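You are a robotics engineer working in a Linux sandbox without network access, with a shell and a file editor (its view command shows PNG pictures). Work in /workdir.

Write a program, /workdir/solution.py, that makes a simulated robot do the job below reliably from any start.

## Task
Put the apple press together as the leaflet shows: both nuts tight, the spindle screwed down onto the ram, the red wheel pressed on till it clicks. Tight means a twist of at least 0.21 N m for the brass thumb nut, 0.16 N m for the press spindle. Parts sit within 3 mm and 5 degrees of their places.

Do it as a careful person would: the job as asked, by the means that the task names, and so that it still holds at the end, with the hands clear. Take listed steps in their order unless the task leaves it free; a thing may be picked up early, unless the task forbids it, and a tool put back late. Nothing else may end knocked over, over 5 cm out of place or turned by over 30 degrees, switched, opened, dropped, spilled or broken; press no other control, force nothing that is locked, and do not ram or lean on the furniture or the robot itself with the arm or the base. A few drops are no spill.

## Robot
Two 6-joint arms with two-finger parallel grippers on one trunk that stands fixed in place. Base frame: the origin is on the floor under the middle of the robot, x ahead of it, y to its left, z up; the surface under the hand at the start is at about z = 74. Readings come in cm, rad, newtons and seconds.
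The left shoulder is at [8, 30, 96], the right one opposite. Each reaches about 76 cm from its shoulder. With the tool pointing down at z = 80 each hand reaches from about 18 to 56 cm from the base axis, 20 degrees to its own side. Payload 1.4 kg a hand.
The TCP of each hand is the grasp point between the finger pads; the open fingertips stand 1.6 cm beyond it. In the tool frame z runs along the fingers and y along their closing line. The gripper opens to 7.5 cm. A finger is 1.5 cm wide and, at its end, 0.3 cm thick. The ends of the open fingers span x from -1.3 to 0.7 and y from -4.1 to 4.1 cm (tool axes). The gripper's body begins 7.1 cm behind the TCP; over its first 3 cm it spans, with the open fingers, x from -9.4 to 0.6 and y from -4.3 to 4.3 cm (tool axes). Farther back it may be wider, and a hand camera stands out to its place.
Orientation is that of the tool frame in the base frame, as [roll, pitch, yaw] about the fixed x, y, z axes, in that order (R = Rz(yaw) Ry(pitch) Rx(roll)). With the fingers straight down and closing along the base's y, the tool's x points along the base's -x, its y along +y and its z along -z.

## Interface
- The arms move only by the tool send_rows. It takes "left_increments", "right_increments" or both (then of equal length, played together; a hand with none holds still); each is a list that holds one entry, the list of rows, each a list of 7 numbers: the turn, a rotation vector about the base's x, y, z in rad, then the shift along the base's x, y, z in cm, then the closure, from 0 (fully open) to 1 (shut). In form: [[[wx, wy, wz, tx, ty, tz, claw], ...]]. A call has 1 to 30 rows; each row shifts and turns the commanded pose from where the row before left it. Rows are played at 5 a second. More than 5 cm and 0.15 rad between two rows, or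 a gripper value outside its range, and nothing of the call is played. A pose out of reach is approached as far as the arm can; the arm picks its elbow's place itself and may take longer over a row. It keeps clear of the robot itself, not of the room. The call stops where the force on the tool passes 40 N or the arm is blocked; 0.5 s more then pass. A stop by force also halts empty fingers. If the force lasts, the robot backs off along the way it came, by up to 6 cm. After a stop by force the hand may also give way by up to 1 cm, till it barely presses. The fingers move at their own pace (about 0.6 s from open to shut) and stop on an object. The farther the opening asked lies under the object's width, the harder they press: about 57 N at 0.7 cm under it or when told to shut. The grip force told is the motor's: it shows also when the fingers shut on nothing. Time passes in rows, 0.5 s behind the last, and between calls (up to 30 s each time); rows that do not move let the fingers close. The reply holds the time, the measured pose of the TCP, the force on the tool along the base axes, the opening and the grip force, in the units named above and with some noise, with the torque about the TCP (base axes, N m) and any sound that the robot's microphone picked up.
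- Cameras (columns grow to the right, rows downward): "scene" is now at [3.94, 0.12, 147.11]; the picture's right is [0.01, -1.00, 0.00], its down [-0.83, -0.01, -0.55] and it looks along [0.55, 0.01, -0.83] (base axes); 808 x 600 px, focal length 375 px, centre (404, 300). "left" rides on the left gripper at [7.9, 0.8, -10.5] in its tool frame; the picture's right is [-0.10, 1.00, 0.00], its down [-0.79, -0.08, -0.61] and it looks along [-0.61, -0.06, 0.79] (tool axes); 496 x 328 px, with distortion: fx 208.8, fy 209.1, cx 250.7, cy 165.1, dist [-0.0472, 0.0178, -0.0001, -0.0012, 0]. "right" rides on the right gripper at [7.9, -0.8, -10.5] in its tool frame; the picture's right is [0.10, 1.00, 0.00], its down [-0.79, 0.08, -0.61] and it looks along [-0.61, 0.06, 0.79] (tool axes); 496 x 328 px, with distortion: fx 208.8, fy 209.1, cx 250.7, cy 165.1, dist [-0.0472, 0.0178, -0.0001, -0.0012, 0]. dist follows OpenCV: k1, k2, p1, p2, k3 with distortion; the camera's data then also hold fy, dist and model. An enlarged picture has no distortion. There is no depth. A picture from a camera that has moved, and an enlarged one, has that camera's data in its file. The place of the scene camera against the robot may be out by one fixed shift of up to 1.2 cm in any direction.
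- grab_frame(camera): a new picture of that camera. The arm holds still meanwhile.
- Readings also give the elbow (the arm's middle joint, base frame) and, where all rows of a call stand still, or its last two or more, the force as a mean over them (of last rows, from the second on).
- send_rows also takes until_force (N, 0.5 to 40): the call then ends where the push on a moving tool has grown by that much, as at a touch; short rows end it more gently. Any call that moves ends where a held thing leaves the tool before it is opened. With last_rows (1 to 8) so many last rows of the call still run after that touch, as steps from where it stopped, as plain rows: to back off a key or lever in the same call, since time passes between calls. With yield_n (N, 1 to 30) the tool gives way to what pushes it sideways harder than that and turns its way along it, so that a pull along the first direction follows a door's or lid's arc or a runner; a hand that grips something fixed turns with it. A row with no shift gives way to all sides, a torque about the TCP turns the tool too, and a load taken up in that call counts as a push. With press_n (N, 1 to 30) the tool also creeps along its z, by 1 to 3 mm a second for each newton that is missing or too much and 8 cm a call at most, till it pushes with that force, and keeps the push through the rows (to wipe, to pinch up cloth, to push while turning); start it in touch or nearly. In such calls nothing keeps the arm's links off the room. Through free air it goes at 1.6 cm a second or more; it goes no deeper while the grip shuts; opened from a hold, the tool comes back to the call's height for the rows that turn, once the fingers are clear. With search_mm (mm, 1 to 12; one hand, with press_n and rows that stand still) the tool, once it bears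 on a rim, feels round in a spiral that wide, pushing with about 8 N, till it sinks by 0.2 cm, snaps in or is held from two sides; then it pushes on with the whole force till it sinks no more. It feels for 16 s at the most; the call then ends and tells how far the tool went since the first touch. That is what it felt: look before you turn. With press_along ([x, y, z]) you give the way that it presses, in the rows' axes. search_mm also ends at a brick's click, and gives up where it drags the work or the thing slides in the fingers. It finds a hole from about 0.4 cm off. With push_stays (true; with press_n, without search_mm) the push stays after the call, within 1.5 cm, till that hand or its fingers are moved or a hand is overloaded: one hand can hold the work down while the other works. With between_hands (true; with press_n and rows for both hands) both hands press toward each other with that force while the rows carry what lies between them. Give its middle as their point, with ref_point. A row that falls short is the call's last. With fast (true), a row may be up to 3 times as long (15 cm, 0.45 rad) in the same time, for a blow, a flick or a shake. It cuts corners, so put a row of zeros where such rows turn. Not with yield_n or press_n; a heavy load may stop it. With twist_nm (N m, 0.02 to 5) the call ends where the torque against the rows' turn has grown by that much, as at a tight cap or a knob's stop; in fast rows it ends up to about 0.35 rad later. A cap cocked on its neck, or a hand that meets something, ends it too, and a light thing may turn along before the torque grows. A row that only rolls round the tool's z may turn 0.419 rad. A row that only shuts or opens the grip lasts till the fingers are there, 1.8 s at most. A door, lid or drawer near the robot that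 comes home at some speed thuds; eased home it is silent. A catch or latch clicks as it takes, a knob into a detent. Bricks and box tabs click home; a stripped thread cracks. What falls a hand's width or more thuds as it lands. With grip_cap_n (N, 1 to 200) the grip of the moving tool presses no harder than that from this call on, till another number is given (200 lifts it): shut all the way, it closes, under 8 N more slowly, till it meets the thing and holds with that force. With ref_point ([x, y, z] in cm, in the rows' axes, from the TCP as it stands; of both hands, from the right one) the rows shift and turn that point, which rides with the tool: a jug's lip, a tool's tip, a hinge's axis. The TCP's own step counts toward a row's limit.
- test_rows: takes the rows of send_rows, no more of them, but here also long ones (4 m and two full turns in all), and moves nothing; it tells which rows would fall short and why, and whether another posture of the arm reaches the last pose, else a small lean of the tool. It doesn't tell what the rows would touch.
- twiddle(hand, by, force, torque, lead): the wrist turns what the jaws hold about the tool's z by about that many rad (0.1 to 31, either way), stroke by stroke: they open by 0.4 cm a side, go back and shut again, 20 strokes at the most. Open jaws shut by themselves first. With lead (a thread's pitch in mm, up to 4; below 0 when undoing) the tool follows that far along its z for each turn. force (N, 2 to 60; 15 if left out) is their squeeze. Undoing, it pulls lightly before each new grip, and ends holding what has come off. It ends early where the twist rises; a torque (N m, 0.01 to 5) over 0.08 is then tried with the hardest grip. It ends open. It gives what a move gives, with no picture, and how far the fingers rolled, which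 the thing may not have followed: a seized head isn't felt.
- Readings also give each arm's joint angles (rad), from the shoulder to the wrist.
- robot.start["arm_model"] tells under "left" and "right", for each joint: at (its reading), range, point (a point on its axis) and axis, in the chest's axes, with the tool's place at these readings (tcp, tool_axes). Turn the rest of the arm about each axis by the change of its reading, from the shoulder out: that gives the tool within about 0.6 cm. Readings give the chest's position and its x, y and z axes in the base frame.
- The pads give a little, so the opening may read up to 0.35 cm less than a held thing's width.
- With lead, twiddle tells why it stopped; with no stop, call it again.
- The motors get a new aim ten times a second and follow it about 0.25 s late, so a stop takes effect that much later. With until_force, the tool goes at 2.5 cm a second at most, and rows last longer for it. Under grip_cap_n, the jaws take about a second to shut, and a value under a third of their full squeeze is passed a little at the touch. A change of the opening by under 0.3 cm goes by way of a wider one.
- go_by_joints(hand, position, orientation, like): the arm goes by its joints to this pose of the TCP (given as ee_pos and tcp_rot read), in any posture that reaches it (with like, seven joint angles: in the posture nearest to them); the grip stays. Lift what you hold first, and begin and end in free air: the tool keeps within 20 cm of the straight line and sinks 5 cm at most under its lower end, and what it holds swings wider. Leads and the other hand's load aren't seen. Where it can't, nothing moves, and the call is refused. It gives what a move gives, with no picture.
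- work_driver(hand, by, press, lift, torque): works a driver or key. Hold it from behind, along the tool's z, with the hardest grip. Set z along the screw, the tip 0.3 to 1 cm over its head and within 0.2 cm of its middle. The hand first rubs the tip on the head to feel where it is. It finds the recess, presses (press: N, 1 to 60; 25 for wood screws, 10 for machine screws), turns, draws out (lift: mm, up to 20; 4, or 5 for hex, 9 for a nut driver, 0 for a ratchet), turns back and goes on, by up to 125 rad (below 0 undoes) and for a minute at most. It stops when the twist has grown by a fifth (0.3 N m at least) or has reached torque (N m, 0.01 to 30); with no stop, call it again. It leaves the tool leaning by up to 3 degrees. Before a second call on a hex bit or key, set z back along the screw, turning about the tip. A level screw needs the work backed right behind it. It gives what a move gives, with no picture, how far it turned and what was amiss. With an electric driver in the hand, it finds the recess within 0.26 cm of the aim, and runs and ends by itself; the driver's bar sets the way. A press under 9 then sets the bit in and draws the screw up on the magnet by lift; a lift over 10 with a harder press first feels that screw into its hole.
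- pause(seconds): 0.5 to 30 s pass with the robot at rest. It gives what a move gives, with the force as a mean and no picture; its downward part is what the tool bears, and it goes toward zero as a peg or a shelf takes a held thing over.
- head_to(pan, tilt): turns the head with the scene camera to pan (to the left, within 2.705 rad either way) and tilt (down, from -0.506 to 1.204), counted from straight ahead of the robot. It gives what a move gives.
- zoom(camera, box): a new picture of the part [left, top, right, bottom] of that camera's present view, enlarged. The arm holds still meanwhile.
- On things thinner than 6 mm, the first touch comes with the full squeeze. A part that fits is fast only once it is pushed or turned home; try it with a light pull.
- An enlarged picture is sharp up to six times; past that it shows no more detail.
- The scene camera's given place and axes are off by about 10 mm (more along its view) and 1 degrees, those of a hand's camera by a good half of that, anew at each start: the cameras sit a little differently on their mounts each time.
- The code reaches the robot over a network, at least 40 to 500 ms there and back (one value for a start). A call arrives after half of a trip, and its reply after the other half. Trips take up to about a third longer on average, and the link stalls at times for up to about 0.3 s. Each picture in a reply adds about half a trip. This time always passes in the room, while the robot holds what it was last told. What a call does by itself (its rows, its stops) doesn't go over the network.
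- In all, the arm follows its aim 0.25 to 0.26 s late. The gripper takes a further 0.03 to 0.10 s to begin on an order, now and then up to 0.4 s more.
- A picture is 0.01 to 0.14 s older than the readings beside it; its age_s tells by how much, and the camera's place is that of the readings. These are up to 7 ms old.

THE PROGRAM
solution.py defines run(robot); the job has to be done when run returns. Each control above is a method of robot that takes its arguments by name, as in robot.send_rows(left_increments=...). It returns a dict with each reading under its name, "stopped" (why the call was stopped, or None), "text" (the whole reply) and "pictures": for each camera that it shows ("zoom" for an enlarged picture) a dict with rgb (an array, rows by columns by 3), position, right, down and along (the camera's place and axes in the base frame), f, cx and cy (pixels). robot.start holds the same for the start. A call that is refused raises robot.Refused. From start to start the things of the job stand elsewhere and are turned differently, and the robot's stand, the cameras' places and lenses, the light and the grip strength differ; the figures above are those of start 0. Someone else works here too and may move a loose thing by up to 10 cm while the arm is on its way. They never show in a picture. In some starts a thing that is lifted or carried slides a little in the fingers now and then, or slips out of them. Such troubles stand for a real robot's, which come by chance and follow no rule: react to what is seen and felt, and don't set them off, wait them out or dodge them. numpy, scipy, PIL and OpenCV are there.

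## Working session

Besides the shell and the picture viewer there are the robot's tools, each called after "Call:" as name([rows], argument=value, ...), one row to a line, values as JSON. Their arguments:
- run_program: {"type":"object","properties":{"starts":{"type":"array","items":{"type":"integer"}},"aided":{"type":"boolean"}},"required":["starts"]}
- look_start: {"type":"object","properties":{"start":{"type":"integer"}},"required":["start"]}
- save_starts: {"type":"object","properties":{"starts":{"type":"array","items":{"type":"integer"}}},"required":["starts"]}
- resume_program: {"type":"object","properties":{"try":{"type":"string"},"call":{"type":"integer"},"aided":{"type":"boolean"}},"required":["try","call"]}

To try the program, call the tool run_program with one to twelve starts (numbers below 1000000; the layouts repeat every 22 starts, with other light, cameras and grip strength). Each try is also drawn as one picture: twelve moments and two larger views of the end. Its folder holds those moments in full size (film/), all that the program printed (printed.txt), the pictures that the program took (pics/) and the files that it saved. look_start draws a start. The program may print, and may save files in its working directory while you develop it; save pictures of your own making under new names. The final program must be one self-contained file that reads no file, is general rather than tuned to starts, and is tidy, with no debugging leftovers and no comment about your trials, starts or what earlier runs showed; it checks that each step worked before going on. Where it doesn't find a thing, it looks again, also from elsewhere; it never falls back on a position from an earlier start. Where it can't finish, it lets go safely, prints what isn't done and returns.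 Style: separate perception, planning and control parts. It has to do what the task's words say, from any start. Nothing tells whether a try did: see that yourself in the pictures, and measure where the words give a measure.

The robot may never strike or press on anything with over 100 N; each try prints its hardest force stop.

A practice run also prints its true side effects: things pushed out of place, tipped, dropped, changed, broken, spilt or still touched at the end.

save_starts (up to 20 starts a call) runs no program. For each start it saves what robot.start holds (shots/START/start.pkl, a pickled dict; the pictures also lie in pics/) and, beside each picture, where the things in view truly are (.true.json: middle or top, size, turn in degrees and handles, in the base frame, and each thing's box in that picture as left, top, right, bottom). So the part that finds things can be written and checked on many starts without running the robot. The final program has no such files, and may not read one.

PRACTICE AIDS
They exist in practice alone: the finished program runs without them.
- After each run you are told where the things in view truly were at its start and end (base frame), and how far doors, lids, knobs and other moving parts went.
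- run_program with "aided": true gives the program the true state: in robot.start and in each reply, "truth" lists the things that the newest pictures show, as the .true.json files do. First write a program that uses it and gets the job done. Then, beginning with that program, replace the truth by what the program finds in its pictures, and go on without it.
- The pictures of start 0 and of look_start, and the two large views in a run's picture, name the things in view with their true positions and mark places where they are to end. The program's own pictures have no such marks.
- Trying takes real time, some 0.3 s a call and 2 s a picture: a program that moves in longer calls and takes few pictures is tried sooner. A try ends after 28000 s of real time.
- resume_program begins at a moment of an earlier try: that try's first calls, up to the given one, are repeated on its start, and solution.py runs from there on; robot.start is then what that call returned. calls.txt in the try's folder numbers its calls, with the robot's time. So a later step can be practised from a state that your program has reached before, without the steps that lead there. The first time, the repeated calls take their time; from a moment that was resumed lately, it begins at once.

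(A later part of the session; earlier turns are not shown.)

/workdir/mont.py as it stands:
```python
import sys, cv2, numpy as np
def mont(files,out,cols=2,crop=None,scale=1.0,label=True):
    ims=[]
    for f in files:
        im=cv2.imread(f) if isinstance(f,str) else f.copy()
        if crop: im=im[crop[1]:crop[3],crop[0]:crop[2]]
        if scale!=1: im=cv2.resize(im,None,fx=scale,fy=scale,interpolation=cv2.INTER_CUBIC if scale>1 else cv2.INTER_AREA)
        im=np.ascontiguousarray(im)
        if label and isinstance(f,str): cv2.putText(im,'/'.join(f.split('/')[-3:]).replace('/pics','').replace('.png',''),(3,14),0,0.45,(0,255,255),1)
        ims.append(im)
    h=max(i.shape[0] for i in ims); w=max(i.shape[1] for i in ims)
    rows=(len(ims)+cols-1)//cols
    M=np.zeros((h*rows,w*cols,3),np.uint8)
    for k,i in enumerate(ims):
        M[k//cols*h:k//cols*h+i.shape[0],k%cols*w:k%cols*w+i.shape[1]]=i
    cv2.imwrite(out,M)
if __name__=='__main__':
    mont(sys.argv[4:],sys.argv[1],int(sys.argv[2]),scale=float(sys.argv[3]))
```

```bash
cd /workdir; ls runs/066_start38 runs/066_start38/pics | head -80; cat src/85_moves.py src/75_sight.py
```

```text
runs/066_start38:
calls.txt
film
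film.png
pics
printed.txt
solution.py

runs/066_start38/pics:
000_left.json
000_left.png
000_right.json
000_right.png
000_scene.json
000_scene.png
003_zoom.json
003_zoom.png
005_zoom.json
005_zoom.png
006_zoom.json
006_zoom.png
007_zoom.json
007_zoom.png
008_zoom.json
008_zoom.png
009_zoom.json
009_zoom.png
012_zoom.json
012_zoom.png
013_zoom.json
013_zoom.png
015_zoom.json
015_zoom.png
018_zoom.json
018_zoom.png
020_zoom.json
020_zoom.png
023_zoom.json
023_zoom.png
026_zoom.json
026_zoom.png
029_zoom.json
029_zoom.png
031_zoom.json
031_zoom.png
036_zoom.json
036_zoom.png
037_zoom.json
037_zoom.png
040_zoom.json
040_zoom.png
042_zoom.json
042_zoom.png
045_zoom.json
045_zoom.png
047_zoom.json
047_zoom.png
050_zoom.json
050_zoom.png
052_zoom.json
052_zoom.png
058_zoom.json
058_zoom.png
059_zoom.json
059_zoom.png
060_zoom.json
060_zoom.png
061_zoom.json
061_zoom.png
062_zoom.json
062_zoom.png
063_zoom.json
063_zoom.png
066_zoom.json
066_zoom.png
067_zoom.json
067_zoom.png
069_zoom.json
069_zoom.png
072_zoom.json


# =============================================================================
# Control: moves through free air, and getting to know the arms
# =============================================================================

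class Mover:
    """Moves the arms along clear routes."""

    def __init__(self, sight):
        self.sight, self.rig, self.world = sight, sight.rig, sight.world

    @staticmethod
    def parking(arm):
        return np.array([arm.side * 1.3, 0, 1.3, 1.2, 0, 0])

    def space(self, arm, width=0.0):
        load = None if arm.held is None else part_outline(arm.held.kind).moved(arm.held.local)
        return Space(arm, self.world.obstacles(), max(width, arm.width), load, self.rig.other(arm))

    def clear_the_view(self):
        """Raise both hands from where they start and swing them to the sides."""
        rows = {arm: arm.rows_to([arm.chain.inverse(shifted(arm.command, 9 * Z))[0], self.parking(arm)]) for arm in self.rig.arms}
        stopped = self.rig.play(rows)
        if stopped:
            raise Setback(f"the arms were stopped: {stopped}")

    def park(self, arm):
        if np.abs(arm.q - self.parking(arm)).max() > 0.1:
            self._travel(arm, self.parking(arm))

    def go(self, arm, target, width=None):
        """Go to a tool pose or to joint angles with the other arm out of the way; on the way, open to a width."""
        self.park(self.rig.other(arm))
        if np.ndim(target) == 2:
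            target, margin = arm.calibration.inverse(target)
            if margin < -0.02:
                raise Setback(f"out of reach for the {arm.name} arm")
        self._travel(arm, target, width)

    def _travel(self, arm, goal, width=None):
        path = self.space(arm).route(arm.q, goal)
        if path is None:
            raise Setback(f"no clear way for the {arm.name} arm")
        stopped = arm.travel(path, width)
        if stopped:
            raise Setback(f"the {arm.name} arm was stopped: {stopped}")

    def viewpoints(self, arm, point, distances, count):
        """Joint angles from which the hand camera looks at a point, as different from each other as may be."""
        bearing = np.arctan2(*(point - arm.chain.origin)[1::-1])
        tools = []
        for turn, lean, roll, distance in itertools.product((0, -25, 25, -50, 50), (20, 0, 35, 50), (0, -30, 30), distances):
            rotation = tool_rotation(bearing + turn * DEG, lean * DEG, roll * DEG) @ arm.camera.local[:3, :3]
            if rotation[2, 2] < -0.3:
                tools.append(pose(point - distance * rotation[:, 2], rotation) @ inv(arm.camera.local))
        qs, margins = arm.calibration.inverse(np.array(tools))
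        qs = qs[margins > 0.12]
        qs = qs[self.space(arm).gaps(qs) > 2.9] if len(qs) else qs
        chosen = list(qs[:1])
        while 0 < len(chosen) < min(count, len(qs)):
            chosen.append(qs[np.linalg.norm(qs[:, None] - np.array(chosen), axis=-1).min(1).argmax()])
        return chosen

    def lookouts(self, spots, count):
        """Arms, their joint angles and the spots in view, such that the hand cameras see most of some spots."""
        options = []
        for arm in self.rig.arms:
            tools = [pose((x, arm.side * y, TABLE_TOP + z), tool_rotation(-arm.side * turn * DEG, lean * DEG))
                     for x, y, z, turn, lean in itertools.product((40, 49, 58), (8, 18, 28, 38), (17, 26), (0, 30, 60, 85), (-5, 15, 35))]
            qs, margins = arm.calibration.inverse(np.array(tools))
            qs = qs[margins > 0.12]
            for q in qs[self.space(arm).gaps(qs) > 2.9]:
                camera = arm.calibration.forward(q) @ arm.camera.local
                x, y, depth = apply(inv(camera), spots).T
                seen = (np.abs(x) < 0.9 * depth) & (y > -0.65 * depth) & (y < 0.1 * depth) & (depth < 42)
                seen[seen] = self.sight.unhidden(camera[:3, 3], spots[seen])
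                options.append((arm, q, seen))
        weights = np.ones(len(spots))
        for _ in range(count):
            arm, q, seen = options.pop(int(np.argmax([weights @ option[2] for option in options])))
            weights[seen] *= 0.25
            if seen.any():
                yield arm, q, spots[seen]

    def calibrate(self, arm):
        """Measure how the camera sits on the hand, then learn the arm's errors from views of the press."""
        self._measure_mount(arm)
        press = self.world.one("press")
        good = 0
        for q in self.viewpoints(arm, press.position + 7 * Z, (30, 26, 36), 7):
            self.go(arm, q)
            landmarks = [part for part in self.world.parts if part.kind in ("press", "rack")]
            good += self.sight.fix(arm, [self.sight.hand_view(arm, corners_of(press), 2)], landmarks).good
            if good == 4:
                return
        if good < 2:
            raise Setback(f"the {arm.name} hand's camera does not find the press")

    def _measure_mount(self, arm):
        spots = [pose((x, arm.side * y, TABLE_TOP + z), tool_rotation(0, -12 * DEG))
                 for z in (13, 18) for x, y in ((30, 52), (36, 55), (34, 45), (38, 38))]
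        qs, margins = arm.calibration.inverse(np.array(spots))
        for number, q in enumerate(qs[(margins > 0.05) & (self.space(arm).gaps(qs) > 2.9)]):
            self.go(arm, q, FULL_WIDTH)
            if number == 0:
                view = self.sight.hand_view(arm)
                arm.camera.balance(view, view.on_plane(view.size * grid((0.1, 0.9), (0.25, 0.6), 0.05)[:, :2], TABLE_TOP))
            if self.sight.fit_mount(arm):
                arm.set_width(3.0)
                self.sight.fit_mount(arm)
                return
        raise Setback(f"the {arm.name} hand's camera does not find its fingers")


# =============================================================================
# Perception: looking with the cameras
# =============================================================================

class Sight:
    """Takes pictures and fits the world model to them."""

    def __init__(self, rig, world):
        self.rig, self.world = rig, world
        self.head = None

    def bodies(self):
        return [self.world.table] + self.world.parts + [body for arm in self.rig.arms for body in arm.bodies()]

    def unhidden(self, eye, points, *except_for):
        """Which of some points no standing body hides from an eye."""
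        return cast(self.world.obstacles(*except_for), eye, unit(points - eye))[0] > np.linalg.norm(points - eye, axis=1)

    def _zoom(self, name, frame):
        return self.rig.robot.zoom(camera=name, box=[float(value) for value in frame])["pictures"]["zoom"]

    def aim_head(self, pan, tilt):
        """Turn the head; gives a first panorama from there."""
        self.rig.take(self.rig.robot.head_to(pan=pan, tilt=tilt))
        self.head = Camera("scene", self.rig.robot.start["pictures"]["scene"], np.eye(4))
        return self.panorama(first=True)

    def panorama(self, first=False):
        """The whole table, put together from six enlarged pictures of the head camera."""
        tile = self.head.size / 3
        tiles = [[self._zoom("scene", [*corner, *(corner + tile)]) for corner in tile * [(k, row) for k in range(3)]]
                 for row in (0.4, 1.4)]
        view = View(dict(tiles[0][0], rgb=np.vstack([np.hstack([t["rgb"] for t in row]) for row in tiles])), self.head)
        if first:
            self.head.local = camera_pose(tiles[0][0])
            self.head.balance(view, grid((38, 80), (-50, 50), 1.5))
        return view

    def head_view(self, points, border=1.0):
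        return View(self._zoom("scene", self.head.frame_round(points, border, 6)), self.head)

    def hand_view(self, arm, points=None, border=1.0):
        frame = [0, 0, *arm.camera.size] if points is None else arm.camera.frame_round(points, border, 4)
        picture = self._zoom(arm.name, frame)
        reading = camera_pose(picture) @ inv(arm.mount)
        if np.linalg.norm(reading[:3, 3] - arm.reading[:3, 3]) > 0.07:
            arm.take_pose(reading)
        return View(picture, arm.camera)

    def lies_otherwise(self, part, view):
        """Try each way in which a small round part can rest; if another fits clearly better, the part is set so."""
        bodies, middle = [body for body in self.bodies() if body is not part], part.bounds()[0]
        trials = [Part(part.kind, part.pose)] + [Part(part.kind, upright(*middle[:2], TABLE_TOP, yaw * DEG) @ rest)
                                                 for rest in rests_of(part.kind) for yaw in range(0, 360, 360 if is_level(rest) else 30)]
        evidence = []
        for trial in trials:
            trial.cov = spread((1, 1, 12), (0.5, 0.5, 0.1))
            evidence.append(Fit([view], [trial], bodies + [trial], [trial], passes=2).evidence())
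        best = trials[np.argmax(evidence)]
        print('   rests',part.kind,round(tilt_of(part.pose)/DEG),round(tilt_of(best.pose)/DEG),'%.0f %.0f'%(evidence[0],max(evidence)))
        if max(evidence) < max(evidence[0] + 8, 25) or best.pose[:3, 2] @ part.pose[:3, 2] > np.cos(15 * DEG):
            return False
        part.local, part.askew = best.pose, not is_level(best.pose)
        return True

    def fit_mount(self, arm):
        """Find where the camera truly sits on the hand, from the outlines of the fingers."""
        tips = [apply(finger.pose, [(0.7, 0, 1.5), (0.9, 0, -4)]) for finger in arm.fingers]
        view = self.hand_view(arm, np.vstack(tips), 1.5)
        fit = Fit([view], arm.fingers, self.bodies(), [arm.camera], passes=4)
        good = min(fit.support.values()) > 0.5
        if good:
            arm.camera.cov = fit.covariance(arm.camera) + spread(0.15, 0.03)
        else:
            fit.undo()
        return good

    def fix(self, arm, views, landmarks, loose=(), before=None, ends=(), needed=0.5):
        """Fit the hand's pose and the loose things to the views; keeps the result only if the pictures bear it out."""
        fit = Fit(views, [*landmarks, *loose, *ends], self.bodies(), [arm.hand, *loose])
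        in_view = [body for body in landmarks if fit.expected[body] > 60 or not loose]
        fit.good = all(fit.support[body] > needed and fit.seen[body] > 12 for body in loose) and fit.bears_out(ends, needed) \
            and (not in_view or any(fit.support[body] > needed and fit.seen[body] > 30 for body in in_view))
        if not fit.good:
            fit.undo()
            return fit
        if before:
            fit.recall(*before)
        for body in loose:
            body.cov = fit.covariance(body) + spread(0.1, 0.02)
        arm.calibration.learn(arm.read, arm.slack, arm.pose, fit.covariance(arm.hand))
        arm.estimate()
        return fit
```

View /workdir/runs/066_start34/film.png

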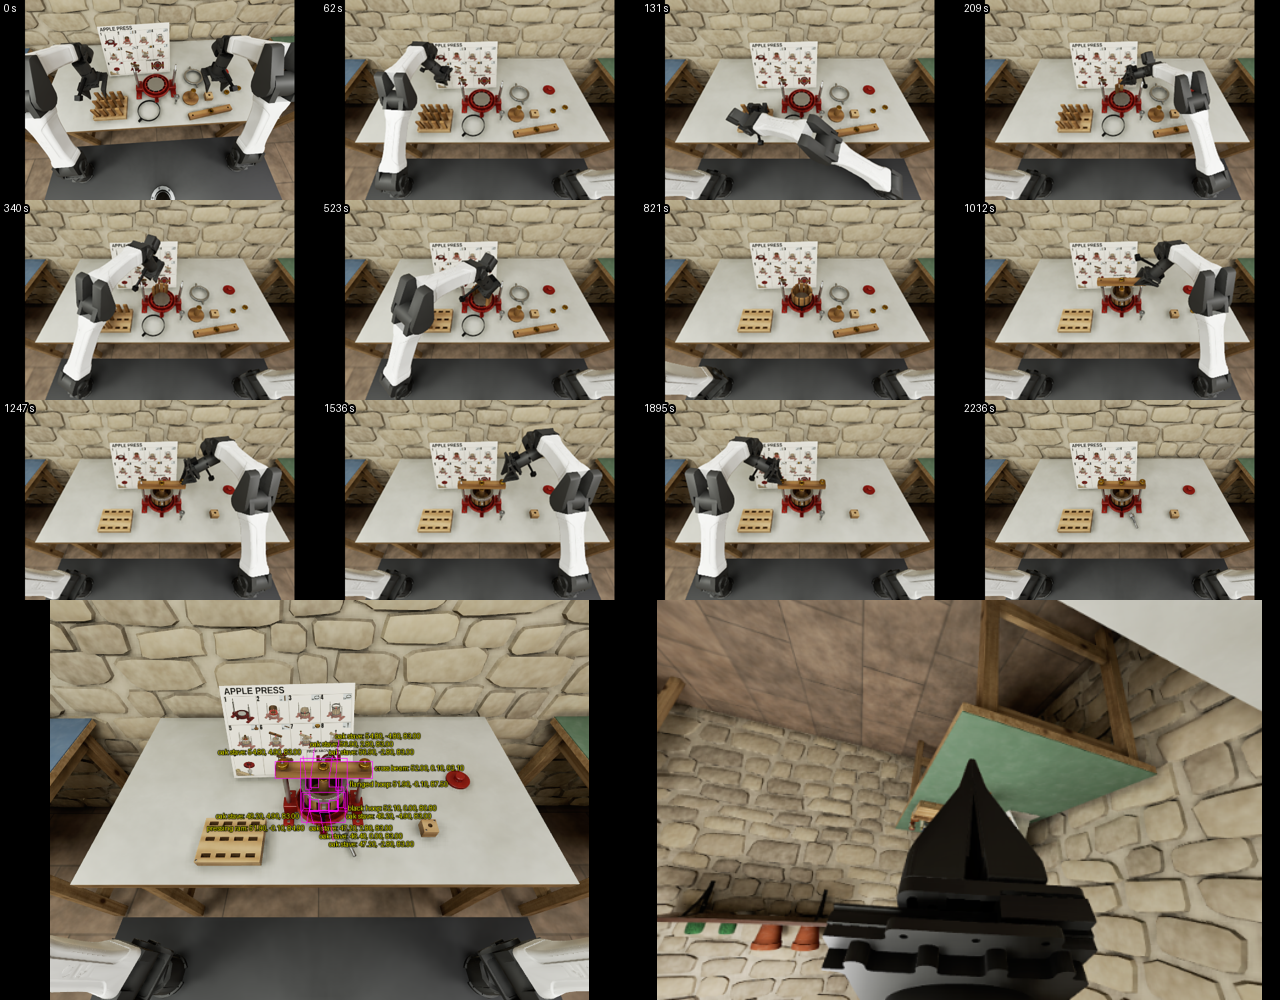

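```bash
cd /workdir; cut -c1-150 runs/066_start38/calls.txt | sed -n 50,80p; cd runs/066_start38/pics; python3 /workdir/mont.py /tmp/m38.png 3 0.5 000_left.png 058_zoom.png 059_zoom.png 060_zoom.png 061_zoom.png 066_zoom.png 067_zoom.png 069_zoom.png 072_zoom.png; ls | grep png | tail -40 | tr '\n' ' '
```

```text
50 81.4 s zoom
51 81.9 s zoom
52 92.8 s send_rows
53 93.1 s zoom
54 93.6 s zoom
55 95.8 s send_rows
56 96.2 s zoom
57 98.2 s send_rows
58 98.5 s zoom
59 100.3 s send_rows
60 100.8 s zoom
61 102.4 s send_rows
62 102.7 s zoom
63 105.4 s send_rows
64 105.8 s zoom
65 109.3 s send_rows
66 109.7 s zoom
67 115.9 s send_rows
68 116.2 s zoom
69 122.3 s send_rows
70 122.6 s zoom
71 129.1 s send_rows
72 133.5 s send_rows
73 133.8 s zoom
74 134.3 s zoom
75 136.6 s send_rows
76 136.9 s zoom
77 139.2 s send_rows
78 139.5 s zoom
79 141.5 s send_rows
80 141.8 s zoom
069_zoom.png 072_zoom.png 074_zoom.png 076_zoom.png 079_zoom.png 081_zoom.png 084_zoom.png 087_zoom.png 091_zoom.png 092_zoom.png 095_zoom.png 097_zoom.png 099_zoom.png 102_zoom.png 104_zoom.png 106_zoom.png 112_zoom.png 113_zoom.png 114_zoom.png 115_zoom.png 116_zoom.png 117_zoom.png 120_zoom.png 121_zoom.png 123_zoom.png 125_zoom.png 127_zoom.png 130_zoom.png 132_zoom.png 134_zoom.png 137_zoom.png 139_zoom.png 143_zoom.png 144_zoom.png 146_zoom.png 148_zoom.png 151_zoom.png 153_zoom.png 155_zoom.png 157_zoom.png 
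```

```bash
cd /workdir; cat src/83_planner.py src/82_grasps.py
```

```text
# =============================================================================
# Planning: which arm takes which part where, and with which grasp
# =============================================================================

def best_of(moves):
    return max((move for move in moves if move is not None), key=lambda move: move.rating, default=None)


def favourites(choices, wheres, count=14):
    """The better half of the choices that also serve on the table in one of some poses, thinned out evenly."""
    ranked = sorted((grasp for grasp in choices if grasp.clears_table(wheres)), key=lambda grasp: -choices[grasp].rating - grasp.merit)
    ranked = ranked[:max(count, len(ranked) // 2)]
    return {grasp: choices[grasp] for grasp in ranked[::max(len(ranked) // count, 1)]}


class Planner:
    """Rates grasps by reach and room: 0 is at ease, -2 is awkward."""

    OTHER_WAY, REGRASP, AWKWARD = 0.5, 0.8, -2.3

    def __init__(self, rig, world):
        self.rig, self.world = rig, world
        self.eye = np.array(rig.robot.start["pictures"]["scene"]["position"])
        self.failed = []

    def _distrust(self, arm, grasp):
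        """What a grasp loses for being like those that have failed."""
        return 0.4 * sum(arm is its_arm and grasp.width == its.width and abs(grasp.lean - its.lean) <= 10 for its_arm, its in self.failed)

    @staticmethod
    def _reach(arm, tools, offsets):
        """Joint angles for tool poses at some offsets, and the poses' ratings for reach alone."""
        qs, margins = arm.calibration.inverse(np.array([pose(offset) @ tools for offset in offsets]))
        margin = margins.min(0)
        rating = -1.2 * ramp(margin, 0.25, 0) ** 2 - 0.05 * np.sum(qs[0, ..., 4:] ** 2, -1)
        return qs, np.where(margin > 0.015, rating, -np.inf)

    def _rate(self, space, tools, offsets, ratings):
        """Lowers the ratings of tool poses that lack room or reach at some offsets, to -inf for impossible ones."""
        qs, reach = self._reach(space.arm, tools, offsets)
        gap = np.where(np.isfinite(reach + ratings), np.inf, -1.0)
        for q in qs:
            alive = np.flatnonzero(gap > 0.05)
            if len(alive):
                gap[alive] = np.minimum(gap[alive], space.gaps(q[alive], floor=0.25))
        room = -1.5 * ramp(gap, 0.6, 0) ** 2 - 0.3 * ramp(gap, 2, 0)
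        return np.where(gap > 0.05, np.minimum(reach + room, ratings), -np.inf)

    def _blindness(self, space, grasps, wheres):
        """What each grasp loses, at each pose of a stave about to enter, because the cameras would miss its foot."""
        arm, foot = space.arm, apply(wheres[0], SHAPES["stave"][0].corners[::2])
        tools = (wheres @ np.array([grasp.tool for grasp in grasps])[:, None]).reshape(-1, 4, 4)
        links, radii = link_spheres(arm, arm.calibration.inverse(tools)[0])
        centres = np.concatenate([links, carry(tools, space.outline.points)], 1) - self.eye
        apart = np.sum(centres ** 2, -1, keepdims=True) - (centres @ unit(foot - self.eye).T) ** 2
        hidden = np.any(apart < np.append(radii, space.outline.radii)[:, None] ** 2, 1).mean(1).reshape(len(grasps), -1)
        seen = np.array([apply(inv(grasp.tool @ arm.camera.local), np.zeros(3)) for grasp in grasps])
        out_of_frame = ramp(arm.camera.centre[1] + arm.camera.f * seen[:, 1:2] / seen[:, 2:], 15, 0)
        level = ramp(np.abs([[grasp.lean] for grasp in grasps]), 40, 60)
        return hidden * (0.35 + 0.75 * level) + 0.25 * out_of_frame

    @staticmethod
    def _screened(space, tools):
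        """What each tool pose loses because something stands between the hand's camera and the fingertips."""
        sight_line = np.linspace(space.arm.camera.local[:3, 3], PINCH, 14)[:-2]
        return 0.7 * (clearance(space.obstacles, carry(tools, sight_line), 0, 0.5) < 0.3)

    def choices(self, arm, kind, station, obstacles, grasps=None):
        """For each grasp that serves at a station: the best of the part's symmetric poses."""
        grasps = GRASPS[kind] if grasps is None else grasps
        wheres = station.where @ symmetries(kind, station.where)
        found = {}
        for width in {grasp.width for grasp in grasps}:
            alike = [grasp for grasp in grasps if grasp.width == width]
            tools = (wheres @ np.array([grasp.tool for grasp in alike])[:, None]).reshape(-1, 4, 4)
            space = Space(arm, obstacles, width + station.room)
            ways = np.array([self._rate(space, tools, way, np.zeros(len(tools))) - self.OTHER_WAY * number
                             for number, way in enumerate(station.ways)])
            if kind == "stave" and isinstance(station, Seat):
                ways -= self._blindness(space, alike, pose(station.depth * Z) @ wheres).ravel()
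            elif kind == "stave" and station.depth:
                ways -= self._screened(space, pose((station.depth + 0.8) * Z) @ tools)
            for early, cost in station.early:
                ratings = self._rate(space, tools, [early * Z], ways.max(0)).reshape(len(alike), -1) - cost
                for grasp, row, best_ways in zip(alike, ratings, ways.argmax(0).reshape(ratings.shape)):
                    k, rating = row.argmax(), row.max() - self._distrust(arm, grasp) / 2
                    if rating > (found[grasp].rating if grasp in found else -np.inf):
                        found[grasp] = Choice(rating, wheres[k], station.ways[best_ways[k]], early)
        return found

    def ease(self, kind, station, obstacles, grasps=None):
        """The best rating that any arm gets at a station; grasps may be given for each arm."""
        return max((choice.rating + grasp.merit for arm in self.rig.arms
                    for grasp, choice in self.choices(arm, kind, station, obstacles, grasps and grasps[arm]).items()), default=-9)

    def direct(self, parts, station):
        """The best way to take one of some like parts to a station in one go, or None."""
        moves = []
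        for arm in self.rig.arms:
            nearest = sorted(parts, key=lambda part: np.linalg.norm(part.position[:2] - arm.chain.origin[:2]))
            puts = self.choices(arm, parts[0].kind, station, self.world.obstacles(nearest[0]))
            for part in nearest[:5] if puts else ():
                source = resting_place(part.kind, part.pose)
                gets = self.choices(arm, part.kind, source, self.world.obstacles(part), list(puts))
                moves += [Transfer(arm, part, grasp, source, get, station, puts[grasp]) for grasp, get in gets.items()]
        return best_of(moves)

    def by_way_of(self, wheres, part, seat, later=()):
        """The best way to set a part down in one of some poses, from where it can go on to its seat, or None.

        Later bodies will stand in the way by the time that it goes on.
        """
        kind, source, now = part.kind, resting_place(part.kind, part.pose), self.world.obstacles(part)
        sample = wheres[0] @ symmetries(kind, wheres[0], 90 * DEG)
        gets = {arm: favourites(self.choices(arm, kind, source, now), sample) for arm in self.rig.arms}
        puts = {arm: favourites(self.choices(arm, kind, seat, now + list(later)), sample) for arm in self.rig.arms}
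        room = self._room(kind, wheres, now)
        detour = np.linalg.norm(wheres[:, :2, 3] - part.position[:2], axis=1) \
            + 2 * np.linalg.norm(wheres[:, :2, 3] - seat.where[:2, 3], axis=1)
        bonus = np.where(room > 2.5, 0.03 * room, -np.inf) - 0.003 * detour
        hope = self._hope(kind, wheres, gets) + np.maximum(self._hope(kind, wheres, puts), -6) + bonus
        moves = []
        for k in [k for k in np.argsort(-hope)[:24] if np.isfinite(hope[k]) and any(puts.values())]:
            station = resting_place(kind, wheres[k])
            move = best_of(Transfer(arm, part, grasp, source, gets[arm][grasp], station, put) for arm in self.rig.arms
                           for grasp, put in self.choices(arm, kind, station, now, list(gets[arm])).items())
            if move is not None:
                onward = [get.rating + grasp.merit + puts[arm][grasp].rating for arm in self.rig.arms
                          for grasp, get in self.choices(arm, kind, station, now + list(later), list(puts[arm])).items()]
                move.rating = 0.6 * move.rating + max(onward, default=-6) + bonus[k] - self.REGRASP
                moves.append(move)
        return best_of(moves)

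    @staticmethod
    def _room(kind, wheres, obstacles):
        """The free room round a part in each of some resting poses; a slot in the rack counts as roomy."""
        room = clearance(obstacles, carry(wheres, part_outline(kind).points[::3]), 0, 12)
        return np.where((wheres[:, 2, 3] > TABLE_TOP + 0.3) & (wheres[:, 2, 2] > 0.99), 12, room)

    def refuge(self, arm):
        """A station and a choice for setting down what an arm holds, just as it lies in the hand; None if there is none."""
        kind, obstacles, grasp = arm.held.kind, self.world.obstacles(), copy.copy(arm.grasp)
        grasp.tool = inv(arm.held.local)
        for wheres in (self.world.resting_poses(kind, rest) for rest in rests_of(kind)):
            room = self._room(kind, wheres, obstacles)
            hope = self._hope(kind, wheres, {arm: {grasp: Choice(0, None, None, 0)}}) + np.where(room > 2.5, 0.03 * room, -np.inf) \
                - 0.004 * np.linalg.norm(wheres[:, :2, 3] - arm.pose[:2, 3], axis=1)
            for k in [k for k in np.argsort(-hope)[:60] if np.isfinite(hope[k])]:
                station = resting_place(kind, wheres[k])
                for choice in self.choices(arm, kind, station, obstacles, [grasp]).values():
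                    return station, choice
        return None

    def _hope(self, kind, wheres, choices):
        """For each pose of a part, the best rating that some grasps might get there if nothing were in the way."""
        hope = np.full(len(wheres), -np.inf)
        turns = symmetries(kind, wheres[0], (30 if is_level(wheres[0]) else 90) * DEG)
        for arm, own in choices.items():
            for grasp, choice in own.items():
                usable = turns[[grasp.clears_table(wheres[:1] @ turn) for turn in turns]]
                if len(usable):
                    reach = self._reach(arm, wheres[:, None] @ usable @ grasp.tool, [0 * Z, 8 * Z])[1].max(1)
                    hope = np.maximum(hope, reach + choice.rating + grasp.merit)
        return hope

    def next_move(self, parts, seat):
        """The best next move toward a seat with one of some like parts, or None. A fallen one may first be laid otherwise."""
        kind, move = seat.kind, self.direct(parts, seat)
        if move is None or move.rating < self.AWKWARD:
            move = best_of([move] + [self.by_way_of(self.world.resting_poses(kind), part, seat) for part in parts[:2]])
        if move is None and tilt_of(parts[0].pose) > 0.2:
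            move = best_of(self.by_way_of(self.world.resting_poses(kind, rest), parts[0], seat)
                           for rest in FALLEN[kind] if abs(rest[2, 2]) < 0.5)
        return move

    def rake(self, part):
        """If a low part cannot well be taken where it is: the best next move toward raking it out with a stave, or None."""
        obstacles, staves = self.world.obstacles(part), self.world.loose("stave")
        fixed = [body for body in obstacles if body.fitted]
        if part.kind not in Stroke.FOOT_HEIGHTS or not staves or self.ease(part.kind, resting_place(part.kind, part.pose), fixed) > -1.4:
            return None
        ratings = {}
        for stroke in [Stroke(part, bearing * DEG, length) for bearing in range(0, 360, 15) for length in (5, 8)]:
            end = shifted(part.pose, stroke.shift)
            if stroke.is_clear(obstacles) and self.world.on_floor(end[None, :3, 3], 3)[0]:
                then = self.ease(part.kind, resting_place(part.kind, end), fixed)
                if then > -1.0:
                    ratings[stroke] = then + self.ease("stave", stroke, obstacles) - 0.02 * np.linalg.norm(stroke.shift)
        return self.next_move(staves, max(ratings, key=ratings.get)) if ratings else None

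    def blocker(self, parts, seat):
        """The loose part that most hinders filling a seat, if there is one."""
        def ease(*except_for):
            obstacles = self.world.obstacles(*parts, *except_for)
            return self.ease(seat.kind, seat, obstacles) \
                + max(self.ease(seat.kind, resting_place(seat.kind, part.pose), obstacles) for part in parts[:2])

        spots = np.array([seat.where[:2, 3]] + [part.position[:2] for part in parts[:2]])
        near = [other for other in self.world.obstacles(*parts) if not other.fitted and other.kind != "stave"
                and np.linalg.norm(spots - other.position[:2], axis=1).min() < 28]
        needed = ease() + 0.7
        gains = {other: ease(other) for other in near}
        return max((other for other in near if gains[other] > needed), key=gains.get, default=None)

    def shut_in(self, part, later):
        """Whether a part would be much harder to take once some later bodies stand in the press."""
        source, now = resting_place(part.kind, part.pose), self.world.obstacles(part)
        then = self.ease(part.kind, source, now + later)
        return then < -0.9 and self.ease(part.kind, source, now) > then + 0.3

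    def aside(self, part, seat, later):
        """The best way to set a part down where it is out of the way of the work, or None."""
        wheres = self.world.resting_poses(part.kind)
        offsets = wheres[:, :2, 3] - self.world.one("press").position[:2]
        apart = np.linalg.norm(wheres[:, :2, 3] - part.position[:2], axis=1) > 10
        return self.by_way_of(wheres[apart & (offsets[:, 1] < -23)], part, seat, later)

    def sweep(self, part, seat):
        """The best way to turn a part clockwise on its seat, stroke by stroke, or None."""
        step, count = 4 * DEG, 90
        wheres = np.array([seat.where @ upright(0, 0, 0, -k * step) for k in range(count)])
        sweeps = []
        for arm, grasp in itertools.product(self.rig.arms, TURNING_GRASPS[part.kind]):
            space = Space(arm, self.world.obstacles(part), grasp.width + Sweep.ROOM)
            ratings = np.tile(self._rate(space, wheres @ grasp.tool, [0 * Z, (seat.thread.travel + 1) * Z], np.zeros(count)), 2)
            for first, length in itertools.product(range(count), range(8, 40)):
                rating = 0.07 * length + ratings[first:first + length + 1].min() + grasp.merit
                if np.isfinite(rating):
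                    sweeps.append(Sweep(rating, arm, grasp, wheres[first], length * step))
        return best_of(sweeps)

    def stave_order(self, seats, staves):
        """The order in which to fill the pockets: the one that can best be filled last is taken out first."""
        fixed = [body for body in self.world.obstacles() if body.fitted]
        usable = {}
        for arm in self.rig.arms:
            nearest = min(staves, key=lambda stave: np.linalg.norm(stave.position - arm.chain.origin))
            usable[arm] = list(self.choices(arm, "stave", resting_place("stave", nearest.pose), fixed)) or None
        stand_ins = {seat: Part("stave", seat.where) for seat in seats}
        order = []
        while stand_ins:
            order.insert(0, max(stand_ins, key=lambda seat: self.ease(
                "stave", seat, fixed + [part for other, part in stand_ins.items() if other is not seat], usable)))
            del stand_ins[order[0]]
        return order


# =============================================================================
# Planning: grasps
# =============================================================================


class Grasp:
    """A pose of the tool in a part's frame: the fingertips meet at a point, leaning about their closing line."""

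    def __init__(self, point, azimuth, lean, width, merit=0.0):
        closing = heading(azimuth * DEG)
        approach = rot(closing * lean * DEG) @ -Z
        rotation = np.column_stack([np.cross(closing, approach), closing, approach])
        self.tool = pose(np.asarray(point) - rotation @ PINCH, rotation)
        self.lean, self.width, self.merit = lean, width, merit

    def clears_table(self, wheres):
        """Whether the gripper stays above the table with the part in one of some poses."""
        outline = gripper_outline(1, self.width)
        return np.max(np.min(carry(wheres @ self.tool, outline.points)[..., 2] - outline.radii, 1)) > TABLE_TOP - 0.2


def tool_rotation(azimuth, lean, roll=0.0):
    """The tool pointing down, leaning outward along an azimuth."""
    return rot(Z * azimuth) @ rot(Y * (np.pi - lean)) @ rot(Z * roll)


def stave_grasps():
    for depth, merit in ((0.25, -0.6), (0.6, -0.25), (1.1, -0.1), (1.8, 0), (3.2, 0)):
        for lean in range(-80, 41, 10):
            point = (STAVE_LENGTH - depth) * Z
            yield Grasp(point, 90, lean, 2.4, merit - 0.004 * abs(lean))
            for aside in (0, -0.6 * np.sign(lean)) if abs(lean) > 15 else (0,):
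                yield Grasp(point + aside * -Y, 0, lean, 1.0, merit - 0.004 * abs(lean) - 0.1 * abs(aside))
            if lean <= -40 and depth > 0.5:
                yield Grasp(point - 0.25 * X, 90, lean, 2.4, merit - 0.004 * abs(lean) - 0.3)


def hoop_grasps(wall, wall_merit):
    for lean, azimuth in itertools.product(range(-55, 31, 5), (90, 270)):
        for out, height, merit in ((7.7, 0.7, 0), (8.1, 0.8, -0.1), (8.4, 1.1, -0.4)):
            yield Grasp((out, 0, height), azimuth, lean, 0.96, merit)
    for azimuth in range(30, 151, 15):
        for lean, flip in itertools.product(range(-50, 31, 10), (0, 180)):
            yield Grasp((6.61 - wall / 2) * heading(azimuth * DEG) + 0.75 * Z, azimuth + flip, lean, wall, wall_merit)


def beam_grasps():
    for along, lean in itertools.product((-7, -4, 0, 4, 7), range(-60, 31, 5)):
        yield Grasp((along, 0, 1.2), 90, lean, 3.6, -0.07 * abs(along))
    for azimuth, lean in itertools.product(range(-30, 31, 10), range(0, 66, 8)):
        yield Grasp((0, 0, 3.25), azimuth, -lean, 2.96, -2.4 - 0.006 * abs(azimuth))


def round_grasps(width, heights, azimuth=0):
    for (height, merit), lean in itertools.product(heights, [*range(-79, 21, 3), -51, -53, -54]):
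        yield Grasp((0, 0, height), azimuth, lean, width, merit - 0.003 * abs(lean))


def turning_over_grasps(width, height):
    for lean in [*range(24, 141, 4), *range(-140, -80, 4)]:
        yield Grasp((0, 0, height), 0, lean, width, -0.6)


GRASPS = {
    "stave": list(stave_grasps()),
    "black hoop": list(hoop_grasps(0.26, -0.3)),
    "flanged hoop": list(hoop_grasps(1.41, -0.8)),
    "ram": list(round_grasps(2.96, [(7.6, 0), (8.4, -0.1), (5.5, -0.1)])),
    "beam": list(beam_grasps()),
    "nut": [*round_grasps(3.08, [(1.1, 0), (1.4, -0.3)]), *turning_over_grasps(3.08, 0.9)],
    "spindle": [*round_grasps(3.18, [(8.0, 0)]), *round_grasps(3.18, [(8.0, -0.1)], 30)],
    "wheel": list(round_grasps(3.18, [(1.6, 0), (1.95, -0.2)])),
}
TURNING_GRASPS = {"nut": [Grasp(1.3 * Z, 0, -lean, 3.08, -0.003 * lean) for lean in (35, 45, 55, 65)],
                  "spindle": [Grasp(8.1 * Z, 30, -lean, 3.2, -0.003 * lean) for lean in (40, 50, 60, 70)]}


def symmetries(kind, where, step=10 * DEG):
    """The turns that leave a thing in some pose looking the same; a fallen stave may also be taken by its other end."""
    turns = np.array([upright(0, 0, 0, yaw) for yaw in np.arange(0, 359 * DEG, PERIODS[kind] or step)])
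    fallen = kind == "stave" and tilt_of(where) > 0.8
    return np.vstack([turns, pose(STAVE_LENGTH * Z, rot(X * np.pi)) @ turns]) if fallen else turns


class Station:
    """Where a part is picked up or put down, and the ways there: offsets of the part, from the last to the first.

    The fingers need some room beyond the part's width. The part may be let go
    early, by some cm above its place, at some cost. Where it goes into or onto
    something, it enters at some depth above, within some tolerance sideways.
    """

    TURNS = {"stave": 0.6 * DEG, "beam": 0.4 * DEG, "black hoop": 1.5 * DEG, "flanged hoop": 1.5 * DEG}

    def __init__(self, kind, where, ways, room, early=((0.0, 0.0),), depth=0.0, within=0.07):
        self.kind, self.where, self.ways, self.room, self.early = kind, where, ways, room, early
        self.depth, self.within, self.turn = depth, within, self.TURNS.get(kind, 10 * DEG)
        self.thread, self.snaps, self.drop = None, False, 0.0


class Stroke(Station):
    """Where a stave, held upright with its foot near the table, begins to rake a low round part along a bearing."""

    FOOT_HEIGHTS = {"nut": 0.55, "wheel": 1.35}
    BEHIND, GAP, LIFT = 2.1, 0.8, 3.0

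    def __init__(self, part, bearing, length):
        self.part, self.shift, self.push = part, length * heading(bearing), (length + self.GAP) * heading(bearing)
        start = np.append(part.position[:2], TABLE_TOP + self.FOOT_HEIGHTS[part.kind]) - (self.BEHIND + self.GAP) * heading(bearing)
        way = [self.push / 2, self.push, self.push + self.LIFT * Z, self.LIFT * Z]
        super().__init__("stave", upright(*start, bearing), [way], 0.0)

    def is_clear(self, obstacles):
        """Whether the stave and the part that it pushes meet nothing."""
        shares = np.linspace(0, 1, 6)
        stave = np.array([shifted(self.where, share * self.push) for share in shares])
        part = np.array([shifted(self.part.pose, share * self.shift) for share in shares])
        return clearance(obstacles, carry(stave, part_outline("stave").points), 0).min() > 0.3 \
            and clearance(obstacles, carry(part, part_outline(self.part.kind).points), 0)[1:].min() > 0.2


class Choice:
    """The best way to use one grasp at one station."""

    def __init__(self, rating, where, way, early):
        self.rating, self.where, self.way, self.early = rating, where, way, early


class Transfer:
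    """One arm takes a part from where it is to a station."""

    def __init__(self, arm, part, grasp, source, get, station, put):
        self.arm, self.part, self.grasp = arm, part, grasp
        self.source, self.get, self.station, self.put = source, get, station, put
        self.rating = grasp.merit + get.rating + put.rating


class Sweep:
    """One arm turns a part by some angle with each stroke, beginning with the grasp at a pose."""

    ROOM = 2.0

    def __init__(self, rating, arm, grasp, where, angle):
        self.rating, self.arm, self.grasp, self.where, self.angle = rating, arm, grasp, where, angle


def resting_place(kind, where):
    """The station of a part that rests, or is to rest, on the table or in the rack."""
    if kind == "stave":
        in_rack = where[2, 3] > TABLE_TOP + 0.3 and tilt_of(where) < 0.5
        return Station(kind, where, [[5 * Z]], 1.2, depth=in_rack * (RACK_TOP - RACK_SLOTS[0][2]))
    return Station(kind, where, [[4 * Z] if kind in ("ram", "spindle") else [4 * Z, 10 * Z]], 1.6)
```

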